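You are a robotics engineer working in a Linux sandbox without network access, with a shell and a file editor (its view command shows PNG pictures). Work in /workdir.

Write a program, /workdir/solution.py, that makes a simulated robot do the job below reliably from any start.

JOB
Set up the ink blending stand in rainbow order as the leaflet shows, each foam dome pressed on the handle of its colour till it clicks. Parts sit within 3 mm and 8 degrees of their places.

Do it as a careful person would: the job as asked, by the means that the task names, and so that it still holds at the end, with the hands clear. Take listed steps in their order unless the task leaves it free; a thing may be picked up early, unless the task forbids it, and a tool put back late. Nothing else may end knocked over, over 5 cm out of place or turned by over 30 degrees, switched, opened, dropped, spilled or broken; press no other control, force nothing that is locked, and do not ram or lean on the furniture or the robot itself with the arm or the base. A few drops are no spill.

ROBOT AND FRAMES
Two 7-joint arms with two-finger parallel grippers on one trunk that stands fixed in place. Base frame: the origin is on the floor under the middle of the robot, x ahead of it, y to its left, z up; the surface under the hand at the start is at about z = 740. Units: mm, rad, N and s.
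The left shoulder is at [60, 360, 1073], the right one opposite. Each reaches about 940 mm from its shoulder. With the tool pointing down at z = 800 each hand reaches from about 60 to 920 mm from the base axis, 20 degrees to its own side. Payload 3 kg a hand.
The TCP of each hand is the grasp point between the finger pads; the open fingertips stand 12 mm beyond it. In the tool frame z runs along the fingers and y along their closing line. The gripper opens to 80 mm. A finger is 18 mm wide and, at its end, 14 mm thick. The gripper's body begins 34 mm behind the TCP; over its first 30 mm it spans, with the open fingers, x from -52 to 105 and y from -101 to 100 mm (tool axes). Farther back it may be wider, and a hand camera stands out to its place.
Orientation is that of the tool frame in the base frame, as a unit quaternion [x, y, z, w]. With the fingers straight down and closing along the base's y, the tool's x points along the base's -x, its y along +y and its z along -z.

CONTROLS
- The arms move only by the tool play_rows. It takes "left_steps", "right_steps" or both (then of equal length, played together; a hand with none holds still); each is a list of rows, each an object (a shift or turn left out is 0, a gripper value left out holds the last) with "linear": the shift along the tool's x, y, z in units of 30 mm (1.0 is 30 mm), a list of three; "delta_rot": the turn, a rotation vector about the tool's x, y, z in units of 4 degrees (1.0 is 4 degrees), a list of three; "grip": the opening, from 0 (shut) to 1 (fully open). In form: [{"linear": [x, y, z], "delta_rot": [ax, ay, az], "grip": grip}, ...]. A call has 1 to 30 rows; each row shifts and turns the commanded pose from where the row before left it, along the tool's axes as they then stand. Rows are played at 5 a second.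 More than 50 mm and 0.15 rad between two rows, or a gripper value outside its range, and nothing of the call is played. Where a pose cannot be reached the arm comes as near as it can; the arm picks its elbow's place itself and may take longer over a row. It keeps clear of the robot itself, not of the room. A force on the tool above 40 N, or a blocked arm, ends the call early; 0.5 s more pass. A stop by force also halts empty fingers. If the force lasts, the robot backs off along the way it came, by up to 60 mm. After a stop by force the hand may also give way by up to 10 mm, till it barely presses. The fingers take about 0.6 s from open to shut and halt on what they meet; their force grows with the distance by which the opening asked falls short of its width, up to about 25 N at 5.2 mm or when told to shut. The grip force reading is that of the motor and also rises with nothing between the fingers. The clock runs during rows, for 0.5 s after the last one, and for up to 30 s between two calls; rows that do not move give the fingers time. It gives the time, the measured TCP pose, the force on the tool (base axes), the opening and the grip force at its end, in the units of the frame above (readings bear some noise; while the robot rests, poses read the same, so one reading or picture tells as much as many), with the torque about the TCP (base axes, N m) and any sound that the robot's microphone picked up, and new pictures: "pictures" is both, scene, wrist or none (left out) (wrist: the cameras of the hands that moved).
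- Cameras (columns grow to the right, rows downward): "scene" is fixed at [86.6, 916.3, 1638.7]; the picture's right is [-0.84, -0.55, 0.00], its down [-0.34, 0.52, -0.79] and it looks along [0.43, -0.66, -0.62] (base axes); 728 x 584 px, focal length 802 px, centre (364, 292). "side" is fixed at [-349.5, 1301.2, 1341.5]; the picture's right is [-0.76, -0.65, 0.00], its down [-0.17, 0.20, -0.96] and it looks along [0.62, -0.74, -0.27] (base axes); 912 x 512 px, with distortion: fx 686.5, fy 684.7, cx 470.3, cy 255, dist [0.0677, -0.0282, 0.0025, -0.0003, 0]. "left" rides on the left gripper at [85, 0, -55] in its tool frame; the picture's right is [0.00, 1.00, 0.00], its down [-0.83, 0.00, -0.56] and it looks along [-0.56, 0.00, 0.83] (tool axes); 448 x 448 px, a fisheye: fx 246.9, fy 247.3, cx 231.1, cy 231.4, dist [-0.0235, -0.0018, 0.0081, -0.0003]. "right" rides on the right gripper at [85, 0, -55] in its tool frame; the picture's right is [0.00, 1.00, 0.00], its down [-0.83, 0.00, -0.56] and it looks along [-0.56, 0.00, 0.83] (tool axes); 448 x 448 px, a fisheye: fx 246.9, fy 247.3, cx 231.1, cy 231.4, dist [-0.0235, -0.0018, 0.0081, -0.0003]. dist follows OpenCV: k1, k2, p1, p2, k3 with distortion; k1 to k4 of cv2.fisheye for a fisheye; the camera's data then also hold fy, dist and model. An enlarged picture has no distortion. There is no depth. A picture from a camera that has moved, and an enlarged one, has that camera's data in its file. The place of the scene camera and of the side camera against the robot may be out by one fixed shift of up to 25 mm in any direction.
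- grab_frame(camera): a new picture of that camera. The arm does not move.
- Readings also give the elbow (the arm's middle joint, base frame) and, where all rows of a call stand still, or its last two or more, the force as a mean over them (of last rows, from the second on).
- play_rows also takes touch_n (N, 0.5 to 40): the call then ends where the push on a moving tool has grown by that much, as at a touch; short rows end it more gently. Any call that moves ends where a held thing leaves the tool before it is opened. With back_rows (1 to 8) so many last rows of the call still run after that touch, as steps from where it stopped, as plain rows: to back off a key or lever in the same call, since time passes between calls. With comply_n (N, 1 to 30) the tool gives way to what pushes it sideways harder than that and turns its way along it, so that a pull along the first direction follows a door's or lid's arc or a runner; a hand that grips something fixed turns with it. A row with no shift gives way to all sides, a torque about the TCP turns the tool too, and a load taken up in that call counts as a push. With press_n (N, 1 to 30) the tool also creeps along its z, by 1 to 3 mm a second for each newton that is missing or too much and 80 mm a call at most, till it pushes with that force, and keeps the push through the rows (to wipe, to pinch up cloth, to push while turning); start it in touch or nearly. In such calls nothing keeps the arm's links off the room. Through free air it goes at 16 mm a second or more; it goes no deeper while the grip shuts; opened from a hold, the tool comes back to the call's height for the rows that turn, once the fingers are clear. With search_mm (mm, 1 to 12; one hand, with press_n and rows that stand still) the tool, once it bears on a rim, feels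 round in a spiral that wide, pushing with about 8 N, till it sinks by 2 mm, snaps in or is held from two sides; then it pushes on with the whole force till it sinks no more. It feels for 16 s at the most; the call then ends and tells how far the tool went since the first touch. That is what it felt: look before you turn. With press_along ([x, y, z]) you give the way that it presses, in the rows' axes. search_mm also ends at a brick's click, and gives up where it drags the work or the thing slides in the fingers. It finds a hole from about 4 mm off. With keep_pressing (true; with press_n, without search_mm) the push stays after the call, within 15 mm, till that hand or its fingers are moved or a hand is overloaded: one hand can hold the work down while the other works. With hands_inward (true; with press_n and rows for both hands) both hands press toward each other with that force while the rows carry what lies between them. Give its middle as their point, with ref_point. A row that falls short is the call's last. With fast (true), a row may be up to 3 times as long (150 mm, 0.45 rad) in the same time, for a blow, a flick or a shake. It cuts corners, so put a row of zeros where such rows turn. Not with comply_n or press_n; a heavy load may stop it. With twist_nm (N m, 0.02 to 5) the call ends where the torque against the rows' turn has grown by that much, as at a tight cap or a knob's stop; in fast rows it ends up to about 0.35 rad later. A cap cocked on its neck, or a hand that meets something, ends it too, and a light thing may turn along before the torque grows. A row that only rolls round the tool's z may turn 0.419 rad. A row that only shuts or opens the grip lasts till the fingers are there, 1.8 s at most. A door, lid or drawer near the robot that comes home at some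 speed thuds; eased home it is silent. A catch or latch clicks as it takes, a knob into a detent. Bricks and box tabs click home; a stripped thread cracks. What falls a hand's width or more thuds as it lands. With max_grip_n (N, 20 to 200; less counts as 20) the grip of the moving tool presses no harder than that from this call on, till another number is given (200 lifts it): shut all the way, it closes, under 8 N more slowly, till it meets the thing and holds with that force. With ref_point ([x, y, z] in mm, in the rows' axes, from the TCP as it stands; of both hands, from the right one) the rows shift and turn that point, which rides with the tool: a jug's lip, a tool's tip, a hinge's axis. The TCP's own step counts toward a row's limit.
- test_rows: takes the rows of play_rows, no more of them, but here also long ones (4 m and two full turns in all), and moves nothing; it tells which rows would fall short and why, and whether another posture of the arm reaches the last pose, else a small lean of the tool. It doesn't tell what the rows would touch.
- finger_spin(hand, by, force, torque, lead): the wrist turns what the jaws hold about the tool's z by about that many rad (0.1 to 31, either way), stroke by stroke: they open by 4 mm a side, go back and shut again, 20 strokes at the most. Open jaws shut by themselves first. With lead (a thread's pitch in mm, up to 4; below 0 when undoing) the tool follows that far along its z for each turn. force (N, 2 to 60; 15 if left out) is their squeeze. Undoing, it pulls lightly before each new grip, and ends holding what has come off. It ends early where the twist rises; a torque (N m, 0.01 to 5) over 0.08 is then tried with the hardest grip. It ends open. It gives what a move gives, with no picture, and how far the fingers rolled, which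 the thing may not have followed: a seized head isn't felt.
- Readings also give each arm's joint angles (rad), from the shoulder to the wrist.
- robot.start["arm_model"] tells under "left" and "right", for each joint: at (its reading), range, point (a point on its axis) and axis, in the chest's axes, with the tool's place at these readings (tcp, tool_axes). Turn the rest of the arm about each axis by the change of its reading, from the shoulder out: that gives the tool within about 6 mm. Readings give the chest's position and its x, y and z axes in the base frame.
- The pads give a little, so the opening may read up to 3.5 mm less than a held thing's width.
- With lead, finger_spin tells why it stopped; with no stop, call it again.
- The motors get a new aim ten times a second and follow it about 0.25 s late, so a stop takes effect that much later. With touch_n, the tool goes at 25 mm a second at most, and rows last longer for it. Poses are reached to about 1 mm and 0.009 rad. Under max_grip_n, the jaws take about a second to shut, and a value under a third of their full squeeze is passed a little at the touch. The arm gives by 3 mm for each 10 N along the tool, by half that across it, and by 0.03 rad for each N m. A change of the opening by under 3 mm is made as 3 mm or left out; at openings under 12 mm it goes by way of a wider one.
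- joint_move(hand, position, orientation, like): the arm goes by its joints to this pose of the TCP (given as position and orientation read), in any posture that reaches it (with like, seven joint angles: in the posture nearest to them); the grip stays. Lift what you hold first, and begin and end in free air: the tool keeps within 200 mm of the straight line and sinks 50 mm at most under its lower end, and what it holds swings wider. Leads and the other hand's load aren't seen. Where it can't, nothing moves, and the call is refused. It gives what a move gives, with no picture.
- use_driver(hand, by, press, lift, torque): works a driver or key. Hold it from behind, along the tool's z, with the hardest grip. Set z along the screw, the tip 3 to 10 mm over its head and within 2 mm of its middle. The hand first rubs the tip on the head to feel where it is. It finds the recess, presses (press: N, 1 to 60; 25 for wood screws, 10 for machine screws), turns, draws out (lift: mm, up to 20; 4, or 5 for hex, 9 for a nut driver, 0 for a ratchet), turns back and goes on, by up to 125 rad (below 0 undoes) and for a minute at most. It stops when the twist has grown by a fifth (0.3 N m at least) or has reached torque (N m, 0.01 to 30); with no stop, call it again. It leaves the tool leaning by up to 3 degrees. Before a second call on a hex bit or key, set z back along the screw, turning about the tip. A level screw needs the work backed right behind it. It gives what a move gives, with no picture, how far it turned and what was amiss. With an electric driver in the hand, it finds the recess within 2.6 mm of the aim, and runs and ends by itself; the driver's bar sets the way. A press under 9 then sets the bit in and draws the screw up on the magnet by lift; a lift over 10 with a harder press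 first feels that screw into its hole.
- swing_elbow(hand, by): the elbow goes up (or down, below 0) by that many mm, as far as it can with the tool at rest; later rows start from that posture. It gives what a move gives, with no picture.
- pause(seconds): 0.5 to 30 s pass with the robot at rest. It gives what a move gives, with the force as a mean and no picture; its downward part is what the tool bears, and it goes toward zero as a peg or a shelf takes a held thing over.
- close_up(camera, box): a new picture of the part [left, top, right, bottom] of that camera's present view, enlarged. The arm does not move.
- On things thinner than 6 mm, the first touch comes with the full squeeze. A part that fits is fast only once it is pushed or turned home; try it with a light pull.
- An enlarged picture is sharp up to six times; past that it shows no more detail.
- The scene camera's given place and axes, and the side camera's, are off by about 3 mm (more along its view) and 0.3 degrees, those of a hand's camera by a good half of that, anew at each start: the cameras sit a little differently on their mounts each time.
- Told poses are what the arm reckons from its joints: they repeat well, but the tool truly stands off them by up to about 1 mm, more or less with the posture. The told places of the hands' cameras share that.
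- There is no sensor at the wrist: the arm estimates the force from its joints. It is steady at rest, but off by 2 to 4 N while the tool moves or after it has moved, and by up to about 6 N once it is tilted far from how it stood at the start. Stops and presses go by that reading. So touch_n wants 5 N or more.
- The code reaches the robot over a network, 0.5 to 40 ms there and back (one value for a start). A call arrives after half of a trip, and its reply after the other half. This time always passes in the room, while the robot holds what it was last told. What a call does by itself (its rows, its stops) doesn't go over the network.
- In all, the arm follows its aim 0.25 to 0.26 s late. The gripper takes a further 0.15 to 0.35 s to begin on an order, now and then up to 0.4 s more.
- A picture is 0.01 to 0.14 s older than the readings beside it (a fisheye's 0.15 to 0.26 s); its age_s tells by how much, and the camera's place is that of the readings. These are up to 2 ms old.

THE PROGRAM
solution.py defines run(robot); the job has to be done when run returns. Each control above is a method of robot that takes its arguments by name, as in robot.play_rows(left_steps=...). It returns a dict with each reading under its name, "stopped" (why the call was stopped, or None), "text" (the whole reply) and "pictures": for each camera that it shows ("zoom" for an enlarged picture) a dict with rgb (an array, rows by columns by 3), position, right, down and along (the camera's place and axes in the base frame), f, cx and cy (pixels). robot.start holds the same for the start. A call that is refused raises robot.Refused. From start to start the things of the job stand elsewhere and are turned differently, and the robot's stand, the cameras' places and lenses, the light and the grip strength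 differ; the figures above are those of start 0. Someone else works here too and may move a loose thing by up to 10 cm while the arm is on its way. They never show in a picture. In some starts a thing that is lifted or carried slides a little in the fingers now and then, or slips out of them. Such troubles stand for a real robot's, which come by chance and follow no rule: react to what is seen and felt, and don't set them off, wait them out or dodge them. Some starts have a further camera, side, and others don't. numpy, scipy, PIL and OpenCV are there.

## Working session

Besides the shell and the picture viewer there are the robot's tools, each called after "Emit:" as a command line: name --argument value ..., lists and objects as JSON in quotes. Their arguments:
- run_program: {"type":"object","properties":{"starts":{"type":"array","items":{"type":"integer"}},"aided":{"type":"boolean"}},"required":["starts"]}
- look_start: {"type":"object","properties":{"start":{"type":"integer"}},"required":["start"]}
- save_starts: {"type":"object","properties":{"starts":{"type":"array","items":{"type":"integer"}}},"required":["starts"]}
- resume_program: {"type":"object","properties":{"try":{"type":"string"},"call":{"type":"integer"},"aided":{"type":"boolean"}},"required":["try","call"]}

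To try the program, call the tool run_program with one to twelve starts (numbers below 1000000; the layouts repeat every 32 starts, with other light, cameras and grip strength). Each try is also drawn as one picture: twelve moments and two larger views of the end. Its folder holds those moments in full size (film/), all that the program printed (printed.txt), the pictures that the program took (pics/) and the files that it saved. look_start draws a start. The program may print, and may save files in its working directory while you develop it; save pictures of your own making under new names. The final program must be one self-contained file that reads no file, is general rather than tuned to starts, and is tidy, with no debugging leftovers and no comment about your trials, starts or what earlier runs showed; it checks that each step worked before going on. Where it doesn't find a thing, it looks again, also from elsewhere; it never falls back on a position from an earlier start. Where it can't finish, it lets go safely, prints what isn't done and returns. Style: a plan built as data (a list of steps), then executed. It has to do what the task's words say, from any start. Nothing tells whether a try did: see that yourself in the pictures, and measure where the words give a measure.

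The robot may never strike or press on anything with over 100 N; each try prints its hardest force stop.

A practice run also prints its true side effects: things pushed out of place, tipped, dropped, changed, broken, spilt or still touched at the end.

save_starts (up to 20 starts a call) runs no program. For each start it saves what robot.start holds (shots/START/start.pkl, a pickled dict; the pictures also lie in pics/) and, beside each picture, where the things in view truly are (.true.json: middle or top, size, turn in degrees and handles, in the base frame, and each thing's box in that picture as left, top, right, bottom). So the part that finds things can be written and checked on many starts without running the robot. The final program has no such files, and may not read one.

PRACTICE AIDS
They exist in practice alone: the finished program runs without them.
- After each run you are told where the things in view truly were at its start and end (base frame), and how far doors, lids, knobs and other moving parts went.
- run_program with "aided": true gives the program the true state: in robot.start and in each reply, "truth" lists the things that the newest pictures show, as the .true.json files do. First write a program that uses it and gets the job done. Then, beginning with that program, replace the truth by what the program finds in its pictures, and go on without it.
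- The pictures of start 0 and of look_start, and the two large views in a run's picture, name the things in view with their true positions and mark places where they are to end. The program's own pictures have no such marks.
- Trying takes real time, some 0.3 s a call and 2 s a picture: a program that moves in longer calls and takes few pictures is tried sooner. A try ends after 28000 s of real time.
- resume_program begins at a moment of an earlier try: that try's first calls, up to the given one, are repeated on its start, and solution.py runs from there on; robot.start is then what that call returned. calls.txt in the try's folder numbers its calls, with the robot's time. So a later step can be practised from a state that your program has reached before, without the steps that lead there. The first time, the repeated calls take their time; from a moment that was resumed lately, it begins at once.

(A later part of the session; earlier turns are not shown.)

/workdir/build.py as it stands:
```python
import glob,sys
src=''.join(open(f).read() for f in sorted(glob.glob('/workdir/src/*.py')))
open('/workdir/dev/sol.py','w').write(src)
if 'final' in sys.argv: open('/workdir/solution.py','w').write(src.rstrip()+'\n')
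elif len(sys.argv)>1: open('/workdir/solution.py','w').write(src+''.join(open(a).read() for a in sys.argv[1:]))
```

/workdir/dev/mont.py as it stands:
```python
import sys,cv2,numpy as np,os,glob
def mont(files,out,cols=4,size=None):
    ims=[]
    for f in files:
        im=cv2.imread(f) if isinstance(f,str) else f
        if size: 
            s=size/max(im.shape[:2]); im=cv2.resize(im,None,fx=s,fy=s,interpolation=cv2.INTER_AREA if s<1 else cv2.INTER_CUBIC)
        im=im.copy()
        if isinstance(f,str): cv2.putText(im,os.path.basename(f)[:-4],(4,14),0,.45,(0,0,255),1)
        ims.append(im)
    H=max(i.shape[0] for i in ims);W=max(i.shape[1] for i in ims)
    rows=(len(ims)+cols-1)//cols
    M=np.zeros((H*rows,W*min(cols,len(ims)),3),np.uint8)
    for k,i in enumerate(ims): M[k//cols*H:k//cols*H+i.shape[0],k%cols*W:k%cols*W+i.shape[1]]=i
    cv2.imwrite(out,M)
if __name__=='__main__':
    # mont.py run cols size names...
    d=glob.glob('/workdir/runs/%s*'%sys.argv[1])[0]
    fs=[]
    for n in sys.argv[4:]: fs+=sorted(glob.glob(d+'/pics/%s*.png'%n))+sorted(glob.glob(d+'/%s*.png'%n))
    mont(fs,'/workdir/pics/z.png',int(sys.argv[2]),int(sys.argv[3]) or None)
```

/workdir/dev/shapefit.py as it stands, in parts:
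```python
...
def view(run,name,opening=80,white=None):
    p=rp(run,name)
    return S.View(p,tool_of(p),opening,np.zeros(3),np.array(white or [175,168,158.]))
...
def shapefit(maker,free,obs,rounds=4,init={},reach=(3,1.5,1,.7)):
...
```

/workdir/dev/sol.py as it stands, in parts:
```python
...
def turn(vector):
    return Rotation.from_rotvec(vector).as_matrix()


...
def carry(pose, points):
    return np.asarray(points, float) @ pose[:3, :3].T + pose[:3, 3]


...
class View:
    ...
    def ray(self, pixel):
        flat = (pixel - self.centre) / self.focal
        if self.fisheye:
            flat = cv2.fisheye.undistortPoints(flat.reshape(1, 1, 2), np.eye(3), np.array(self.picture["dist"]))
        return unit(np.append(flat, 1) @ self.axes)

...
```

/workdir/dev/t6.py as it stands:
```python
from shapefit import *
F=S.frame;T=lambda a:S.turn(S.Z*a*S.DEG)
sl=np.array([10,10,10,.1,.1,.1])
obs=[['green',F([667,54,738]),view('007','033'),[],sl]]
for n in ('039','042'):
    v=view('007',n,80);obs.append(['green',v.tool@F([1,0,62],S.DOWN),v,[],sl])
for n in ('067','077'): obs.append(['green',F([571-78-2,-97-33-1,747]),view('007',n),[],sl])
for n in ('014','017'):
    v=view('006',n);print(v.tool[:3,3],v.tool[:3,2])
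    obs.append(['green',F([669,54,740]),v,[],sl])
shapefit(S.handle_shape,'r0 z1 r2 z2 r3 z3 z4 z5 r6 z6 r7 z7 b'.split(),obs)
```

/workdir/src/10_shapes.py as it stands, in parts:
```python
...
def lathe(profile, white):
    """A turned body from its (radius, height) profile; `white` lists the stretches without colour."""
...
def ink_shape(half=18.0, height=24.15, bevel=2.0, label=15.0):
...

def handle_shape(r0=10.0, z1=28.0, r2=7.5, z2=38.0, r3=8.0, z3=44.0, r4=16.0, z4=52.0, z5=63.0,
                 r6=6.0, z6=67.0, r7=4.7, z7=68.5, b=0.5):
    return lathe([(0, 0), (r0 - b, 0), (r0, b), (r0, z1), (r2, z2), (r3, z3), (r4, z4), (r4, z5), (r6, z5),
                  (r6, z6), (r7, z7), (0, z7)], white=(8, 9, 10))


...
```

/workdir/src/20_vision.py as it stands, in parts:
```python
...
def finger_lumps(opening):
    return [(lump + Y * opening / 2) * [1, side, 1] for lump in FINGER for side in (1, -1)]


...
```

View /workdir/pics/z.png

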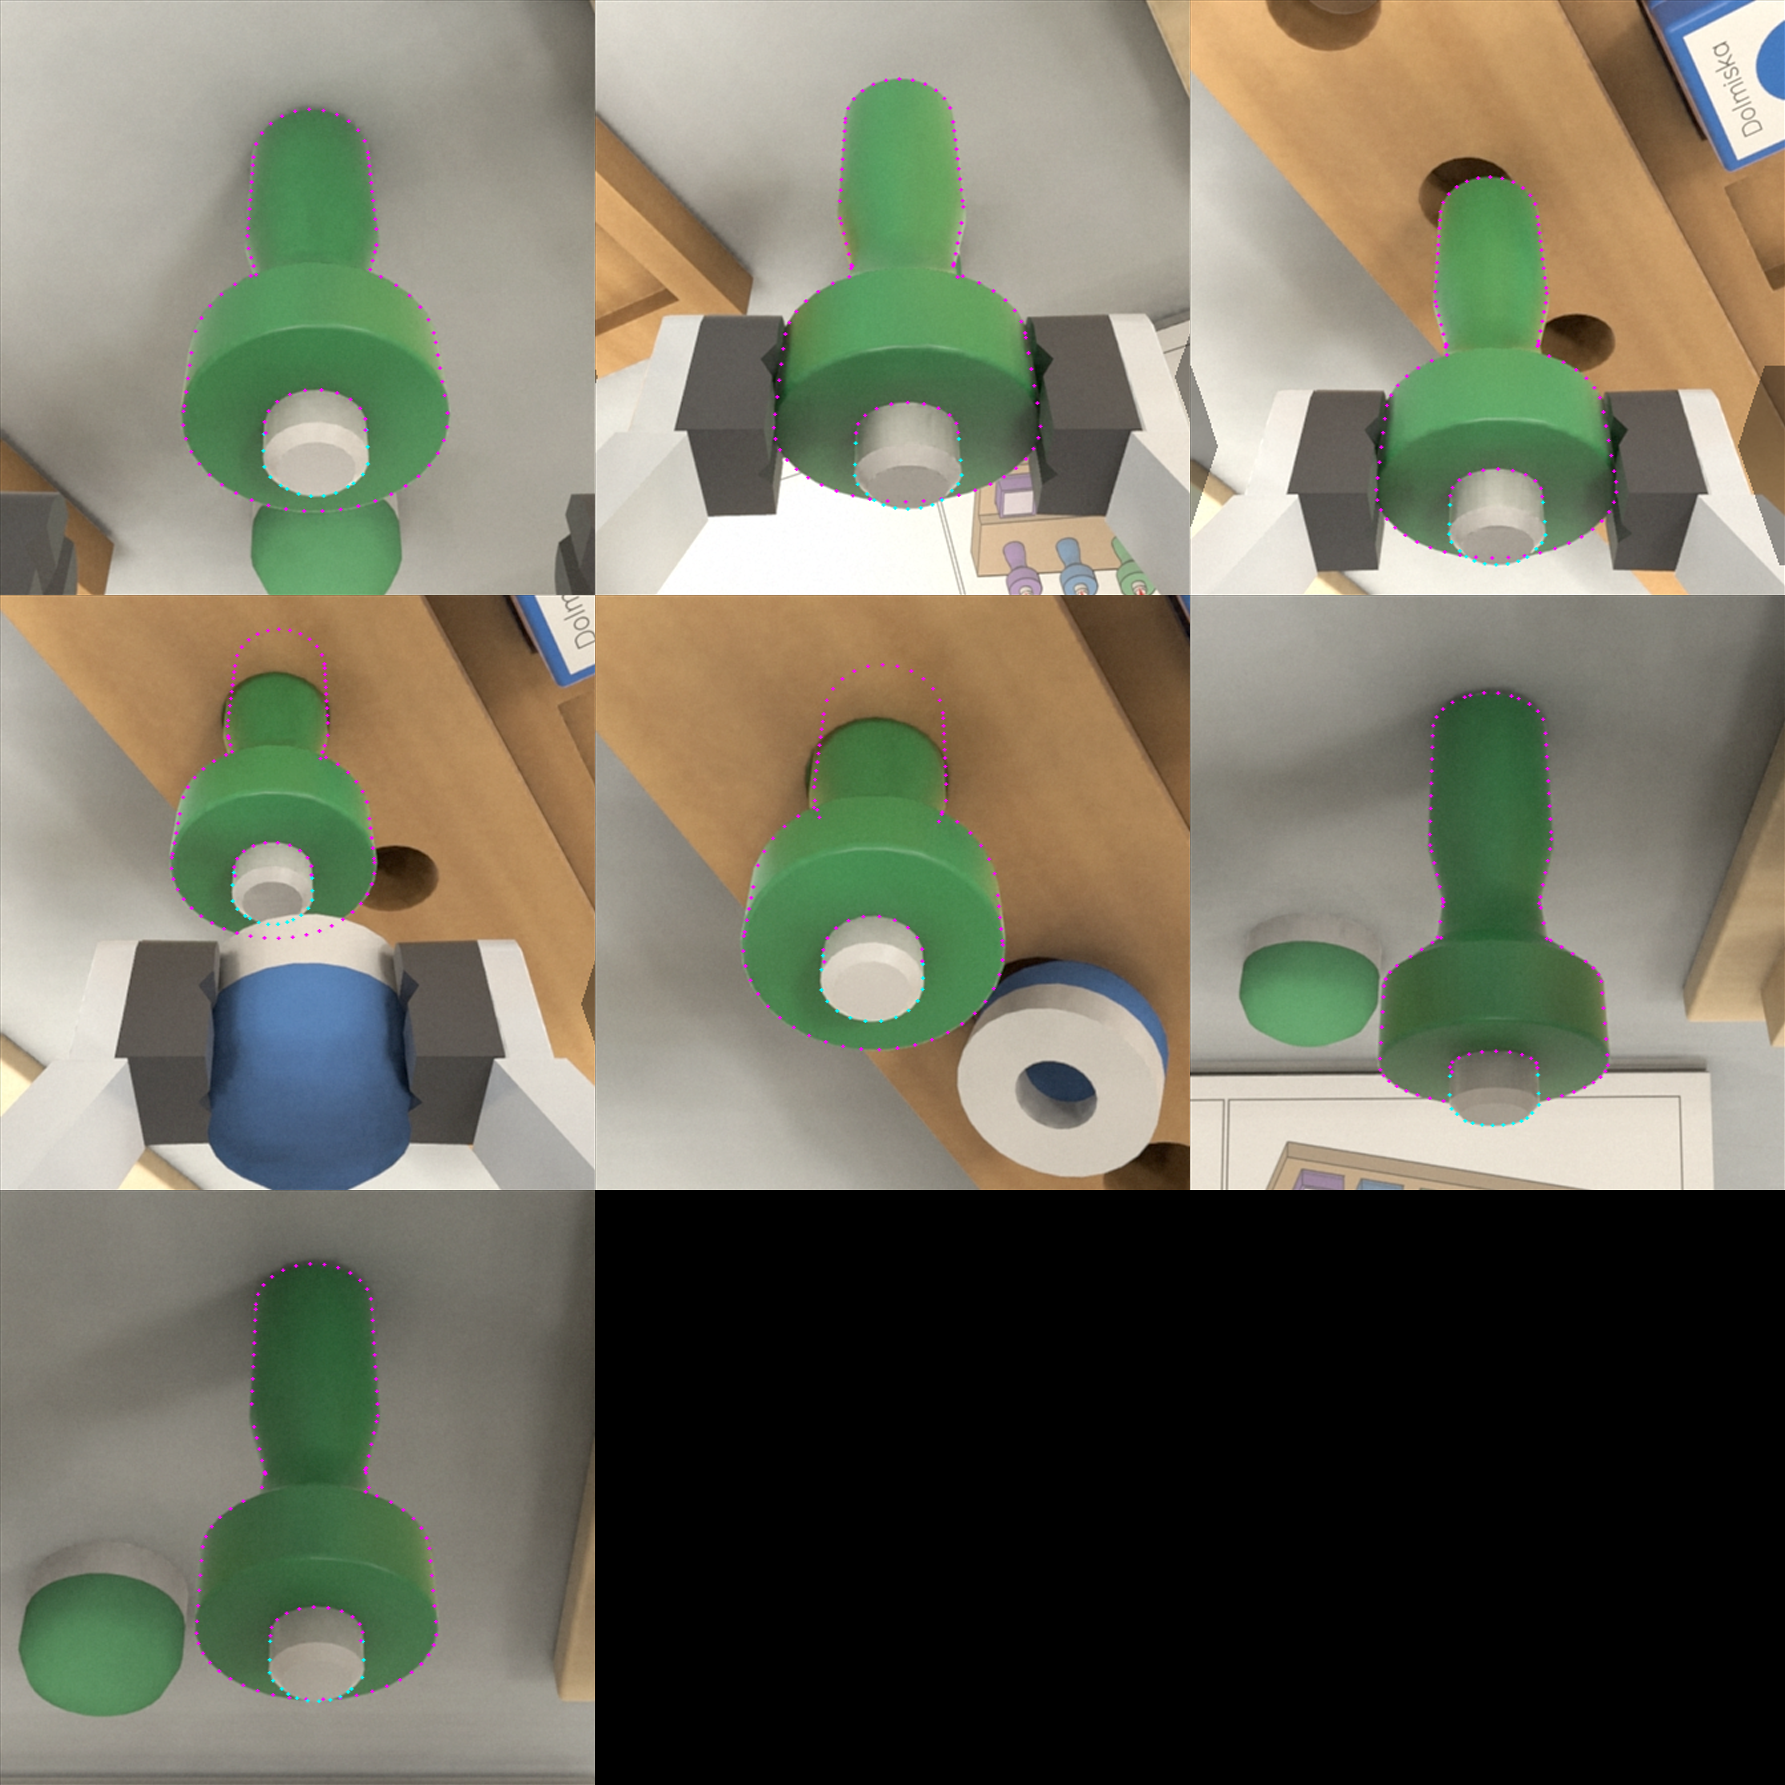

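```bash
cd /workdir; python3 - <<'E'
p='src/10_shapes.py';s=open(p).read()
i=s.index('def handle_shape')
s=s[:i]+'''def handle_shape(rb=8.3, zb=1.8, r0=9.6, r1=9.8, z1=25.0, r2=7.4, z2=36.0, r3=8.3, z3=43.8, r4=15.75, z4=50.5, z5=62.0,
                 f=0.4, r6=6.05, z6=67.1, r7=4.75, z7=68.5):
    return lathe([(0, 0), (rb, 0), (r0, zb), (r1, z1), (r2, z2), (r3, z3), (r4, z4), (r4, z5 - f), (r4 - f, z5), (r6, z5),
                  (r6, z6), (r7, z7), (0, z7)], white=(9, 10, 11))


def dome_shape(r0=16.0, z0=7.0, r1=16.0, z1=12.0, r2=14.5, z2=16.5, r3=11.0, z3=20.2, r4=6.0, z4=22.3, z5=23.0):
    return lathe([(0, 0), (r0, 0), (r0, z0), (r1, z1), (r2, z2), (r3, z3), (r4, z4), (0.5, z5), (0, z5)],
                 white=(0, 1))

'''
open(p,'w').write(s)
E
python3 build.py; cd dev; sed -i "s/^shapefit.*/shapefit(S.handle_shape,'rb zb r0 r1 z1 r2 z2 r3 z3 r4 z4 z5 f r6 z6 r7'.split(),obs)/" t6.py; python3 t6.py; cat > t7.py <<'E'
from shapefit import *
F=S.frame;T=lambda a:S.turn(S.Z*a*S.DEG)
sl=np.array([10,10,10,.1,.1,.1])
obs=[]
def locate(v,px,z):
    r=v.ray(np.array(px,float));p=v.eye+r*(z+11-v.eye[2])/r[2];return F(p-[0,0,11])
for n,px in (('056',(216,280)),('058',(206,272))):
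    v=view('007',n);obs.append(['blue',locate(v,px,738),v,[],sl])
for n,px in (('014',(90,290)),('017',(78,335))):
    v=view('006',n);obs.append(['green',locate(v,px,738),v,[],sl])
v=view('005','015');obs.append(['blue',locate(v,(312,198),738),v,S.finger_lumps(40) and [S.carry(v.tool,l) for l in S.finger_lumps(38)],sl])
shapefit(S.dome_shape,'z0 r1 r2 r3 z3 z4 z5'.split(),obs[:4])
E
python3 t7.py
```

```text
[641.36355629  53.19842554 829.39727766] [ 0.34113751  0.00562764 -0.93999656]
[601.5928594   54.74699438 848.4353518 ] [-0.00194334 -0.00226525 -0.99999555]
0 {'rb': 8.41, 'zb': 1.29, 'r0': 9.59, 'r1': 9.89, 'z1': 24.1, 'r2': 7.48, 'z2': 35.86, 'r3': 8.28, 'z3': 43.56, 'r4': 15.91, 'z4': 50.71, 'z5': 62.23, 'f': 0.08, 'r6': 6.09, 'z6': 67.1, 'r7': 4.75} med res 0.084
1 {'rb': 8.44, 'zb': 1.26, 'r0': 9.59, 'r1': 9.86, 'z1': 24.02, 'r2': 7.41, 'z2': 35.58, 'r3': 8.15, 'z3': 43.52, 'r4': 15.78, 'z4': 50.57, 'z5': 62.07, 'f': 0.22, 'r6': 6.08, 'z6': 67.2, 'r7': 4.72} med res 0.058
2 {'rb': 8.43, 'zb': 1.18, 'r0': 9.61, 'r1': 9.89, 'z1': 23.99, 'r2': 7.42, 'z2': 35.38, 'r3': 7.96, 'z3': 43.36, 'r4': 15.74, 'z4': 50.54, 'z5': 62.05, 'f': 0.21, 'r6': 6.06, 'z6': 67.14, 'r7': 4.69} med res 0.052
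3 {'rb': 8.35, 'zb': 1.1, 'r0': 9.64, 'r1': 9.91, 'z1': 23.98, 'r2': 7.41, 'z2': 35.32, 'r3': 7.97, 'z3': 43.34, 'r4': 15.77, 'z4': 50.52, 'z5': 62.0, 'f': 0.24, 'r6': 6.07, 'z6': 67.09, 'r7': 4.64} med res 0.048
033_zoom.png [672.49  54.54 740.77] axis [-0.12 -0.01] yaw -2.1 sup 0.9 intool [-0.79  2.83 88.03]
039_zoom.png [671.13  54.56 797.72] axis [ 0.37 -0.01] yaw -29.38 sup 0.85 intool [-0.49  2.25 60.64]
042_zoom.png [ 494.98 -129.47  778.32] axis [0.37 0.14] yaw -31.52 sup 0.9 intool [-0.35  2.19 60.62]
067_zoom.png [ 496.7  -134.75  748.77] axis [-0.8  -0.23] yaw -1.59 sup 0.64 intool [-5.51 -1.73 94.69]
077_zoom.png [ 495.13 -132.36  745.91] axis [ 0.01 -0.72] yaw 2.34 sup 0.68 intool [ -3.63  -1.51 117.76]
014_zoom.png [672.26  54.56 740.6 ] axis [0.31 0.16] yaw 3.13 sup 0.85 intool [ 1.25  0.83 94.01]
017_zoom.png [670.03  56.46 739.16] axis [1.04 0.02] yaw 3.38 sup 0.96 intool [-68.64   2.07 109.14]
0 {'z0': 5.88, 'r1': 16.06, 'r2': 14.13, 'r3': 11.73, 'z3': 18.78, 'z4': 22.3, 'z5': 23.0} med res 0.053
1 {'z0': 6.72, 'r1': 15.96, 'r2': 14.09, 'r3': 12.24, 'z3': 18.37, 'z4': 21.96, 'z5': 23.0} med res 0.071
2 {'z0': 6.17, 'r1': 15.99, 'r2': 14.01, 'r3': 12.56, 'z3': 17.91, 'z4': 21.57, 'z5': 23.0} med res 0.054
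3 {'z0': 5.77, 'r1': 15.96, 'r2': 13.86, 'r3': 12.71, 'z3': 17.57, 'z4': 21.31, 'z5': 23.0} med res 0.042
056_zoom.png [535.01  51.12 741.72] axis [-1.89 -0.23] yaw -0.04 sup 1.0 intool [ -8.63  -0.38 105.99]
058_zoom.png [534.78  49.9  743.11] axis [-2.1   0.11] yaw 5.95 sup 1.0 intool [-8.95 -1.44 46.  ]
014_zoom.png [751.94  12.96 743.79] axis [-1.89  0.48] yaw -3.9 sup 1.0 intool [-74.75 -40.9  117.97]
017_zoom.png [749.47  15.12 741.23] axis [-0.73  0.28] yaw -1.88 sup 1.0 intool [-148.15  -39.16  107.  ]
```

View /workdir/pics/z.png

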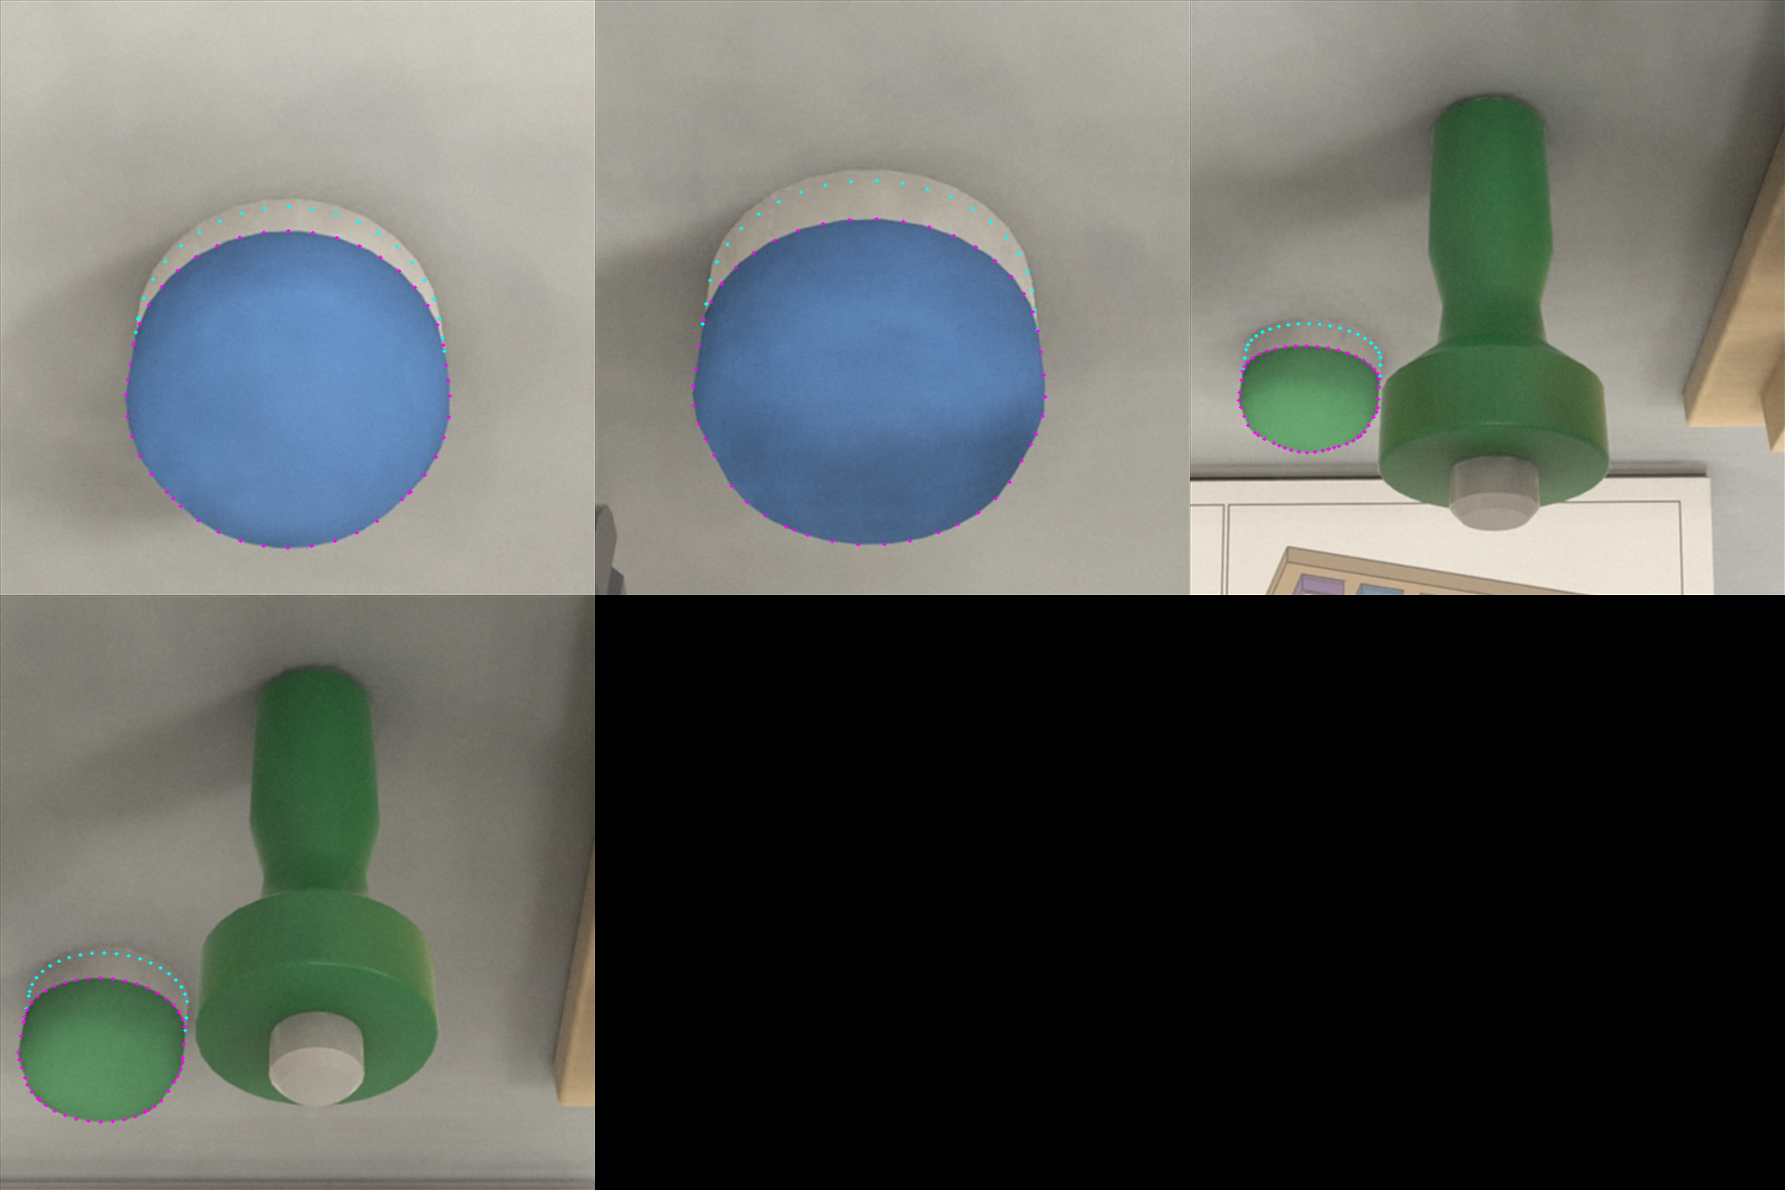

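```bash
cd /workdir; sed -i 's/^def handle_shape.*/def handle_shape(rb=8.35, zb=1.1, r0=9.64, r1=9.91, z1=24.0, r2=7.41, z2=35.3, r3=7.97, z3=43.3, r4=15.77, z4=50.5, z5=62.0,/; s/f=0.4, r6=6.05, z6=67.1, r7=4.75/f=0.25, r6=6.06, z6=67.1, r7=4.7/' src/10_shapes.py; python3 build.py; cd dev; sed -i "s/^sl=.*/sl=np.array([10,10,10,.002,.002,.1])/; s/^shapefit.*/shapefit(S.dome_shape,'r0 z0 z1 r2 z2 r3 z3 z4'.split(),obs[:4],init=dict(z0=7.6,z1=13.6,r2=14,z2=18,r3=11,z3=20.5,z4=22.4,r1=15.9),reach=(2,1.5,1,1))/" t7.py; python3 t7.py; cp ../pics/z.png ../pics/z2.png; cat > t8.py <<'E'
from shapefit import *
F=S.frame;T=lambda a:S.turn(S.Z*a*S.DEG)
sl=np.array([10,10,10,.004,.004,.1])
obs=[]
for run,n in (('005','005'),('005','007'),('005','009'),('007','015'),('007','028'),('007','042')):
    v=view(run,n,{'015':35.5,'042':30.7}.get(n,80));cover=[]
    if n=='015': cover=[S.carry(v.tool@F([2,0,22],S.DOWN),l*1.03) for l in S.ink_shape().lumps]
    if n=='028': cover=[S.carry(F([489.16,-64.64,749]),l*1.03) for l in S.ink_shape().lumps]
    if n=='042': cover=[S.carry(v.tool@F([-.35,2.2,60.6],S.DOWN),l*[1.05,1.05,1]) for l in S.handle_shape().lumps]+[S.carry(F([493,-62,750]),l*1.1) for l in S.ink_shape().lumps]
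    obs.append(['stand',F([571,-97,740],T(179)),v,cover,sl])
shapefit(S.stand_shape,'length width step low hole_y hole_r pocket_y pocket'.split(),obs,reach=(2,1.5,1,1))
E
python3 t8.py
```

```text
0 {'r0': 15.78, 'z0': 7.16, 'z1': 13.92, 'r2': 13.55, 'z2': 18.76, 'r3': 11.38, 'z3': 20.49, 'z4': 22.4} med res 0.052
1 {'r0': 15.81, 'z0': 7.17, 'z1': 13.88, 'r2': 13.43, 'z2': 18.91, 'r3': 11.47, 'z3': 20.38, 'z4': 22.4} med res 0.037
2 {'r0': 15.83, 'z0': 7.19, 'z1': 13.88, 'r2': 13.4, 'z2': 18.95, 'r3': 11.29, 'z3': 20.3, 'z4': 22.4} med res 0.029
3 {'r0': 15.83, 'z0': 7.18, 'z1': 13.88, 'r2': 13.41, 'z2': 18.92, 'r3': 11.05, 'z3': 20.38, 'z4': 22.4} med res 0.028
056_zoom.png [534.22  51.09 740.71] axis [-0.02  0.01] yaw 1.19 sup 1.0 intool [ -7.85  -0.41 107.  ]
058_zoom.png [533.98  49.92 741.71] axis [-0.07  0.02] yaw 1.79 sup 1.0 intool [-8.14 -1.43 47.4 ]
014_zoom.png [750.62  13.23 742.46] axis [-0.04  0.01] yaw 0.13 sup 0.98 intool [-73.05 -40.63 118.76]
017_zoom.png [749.09  15.2  739.65] axis [0.03 0.  ] yaw -2.69 sup 1.0 intool [-147.77  -39.08  108.59]
0 {'length': 164.72, 'width': 64.86, 'step': -1.85, 'low': 17.59, 'hole_y': 34.0, 'hole_r': 10.49, 'pocket_y': -34.04, 'pocket': 18.79} med res 0.065
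1 {'length': 164.7, 'width': 64.82, 'step': -1.86, 'low': 17.86, 'hole_y': 34.01, 'hole_r': 10.52, 'pocket_y': -34.03, 'pocket': 18.8} med res 0.073
2 {'length': 164.69, 'width': 64.82, 'step': -1.85, 'low': 17.87, 'hole_y': 33.99, 'hole_r': 10.53, 'pocket_y': -34.03, 'pocket': 18.8} med res 0.065
3 {'length': 164.69, 'width': 64.82, 'step': -1.85, 'low': 17.89, 'hole_y': 33.99, 'hole_r': 10.52, 'pocket_y': -34.03, 'pocket': 18.8} med res 0.064
005_zoom.png [563.22 -94.01 738.38] axis [ 0.15 -0.17] yaw 179.18 sup 1.0 intool [-218.46    0.46   83.98]
007_zoom.png [567.9  -94.09 739.65] axis [ 0.11 -0.13] yaw 179.27 sup 0.91 intool [-139.32    2.24  134.39]
009_zoom.png [568.38 -93.54 740.39] axis [ 0.02 -0.18] yaw 179.25 sup 0.95 intool [-55.17   2.   191.96]
015_zoom.png [568.22 -94.21 738.41] axis [-0.41 -0.02] yaw 179.25 sup 1.0 intool [-76.2  -33.31  50.81]
028_zoom.png [566.64 -98.97 738.93] axis [0.08 0.1 ] yaw -179.84 sup 1.0 intool [-74.46 -37.3  109.37]
042_zoom.png [ 573.46 -101.09  741.51] axis [-0.05  0.05] yaw 179.65 sup 0.94 intool [-53.52  66.48  97.49]
```

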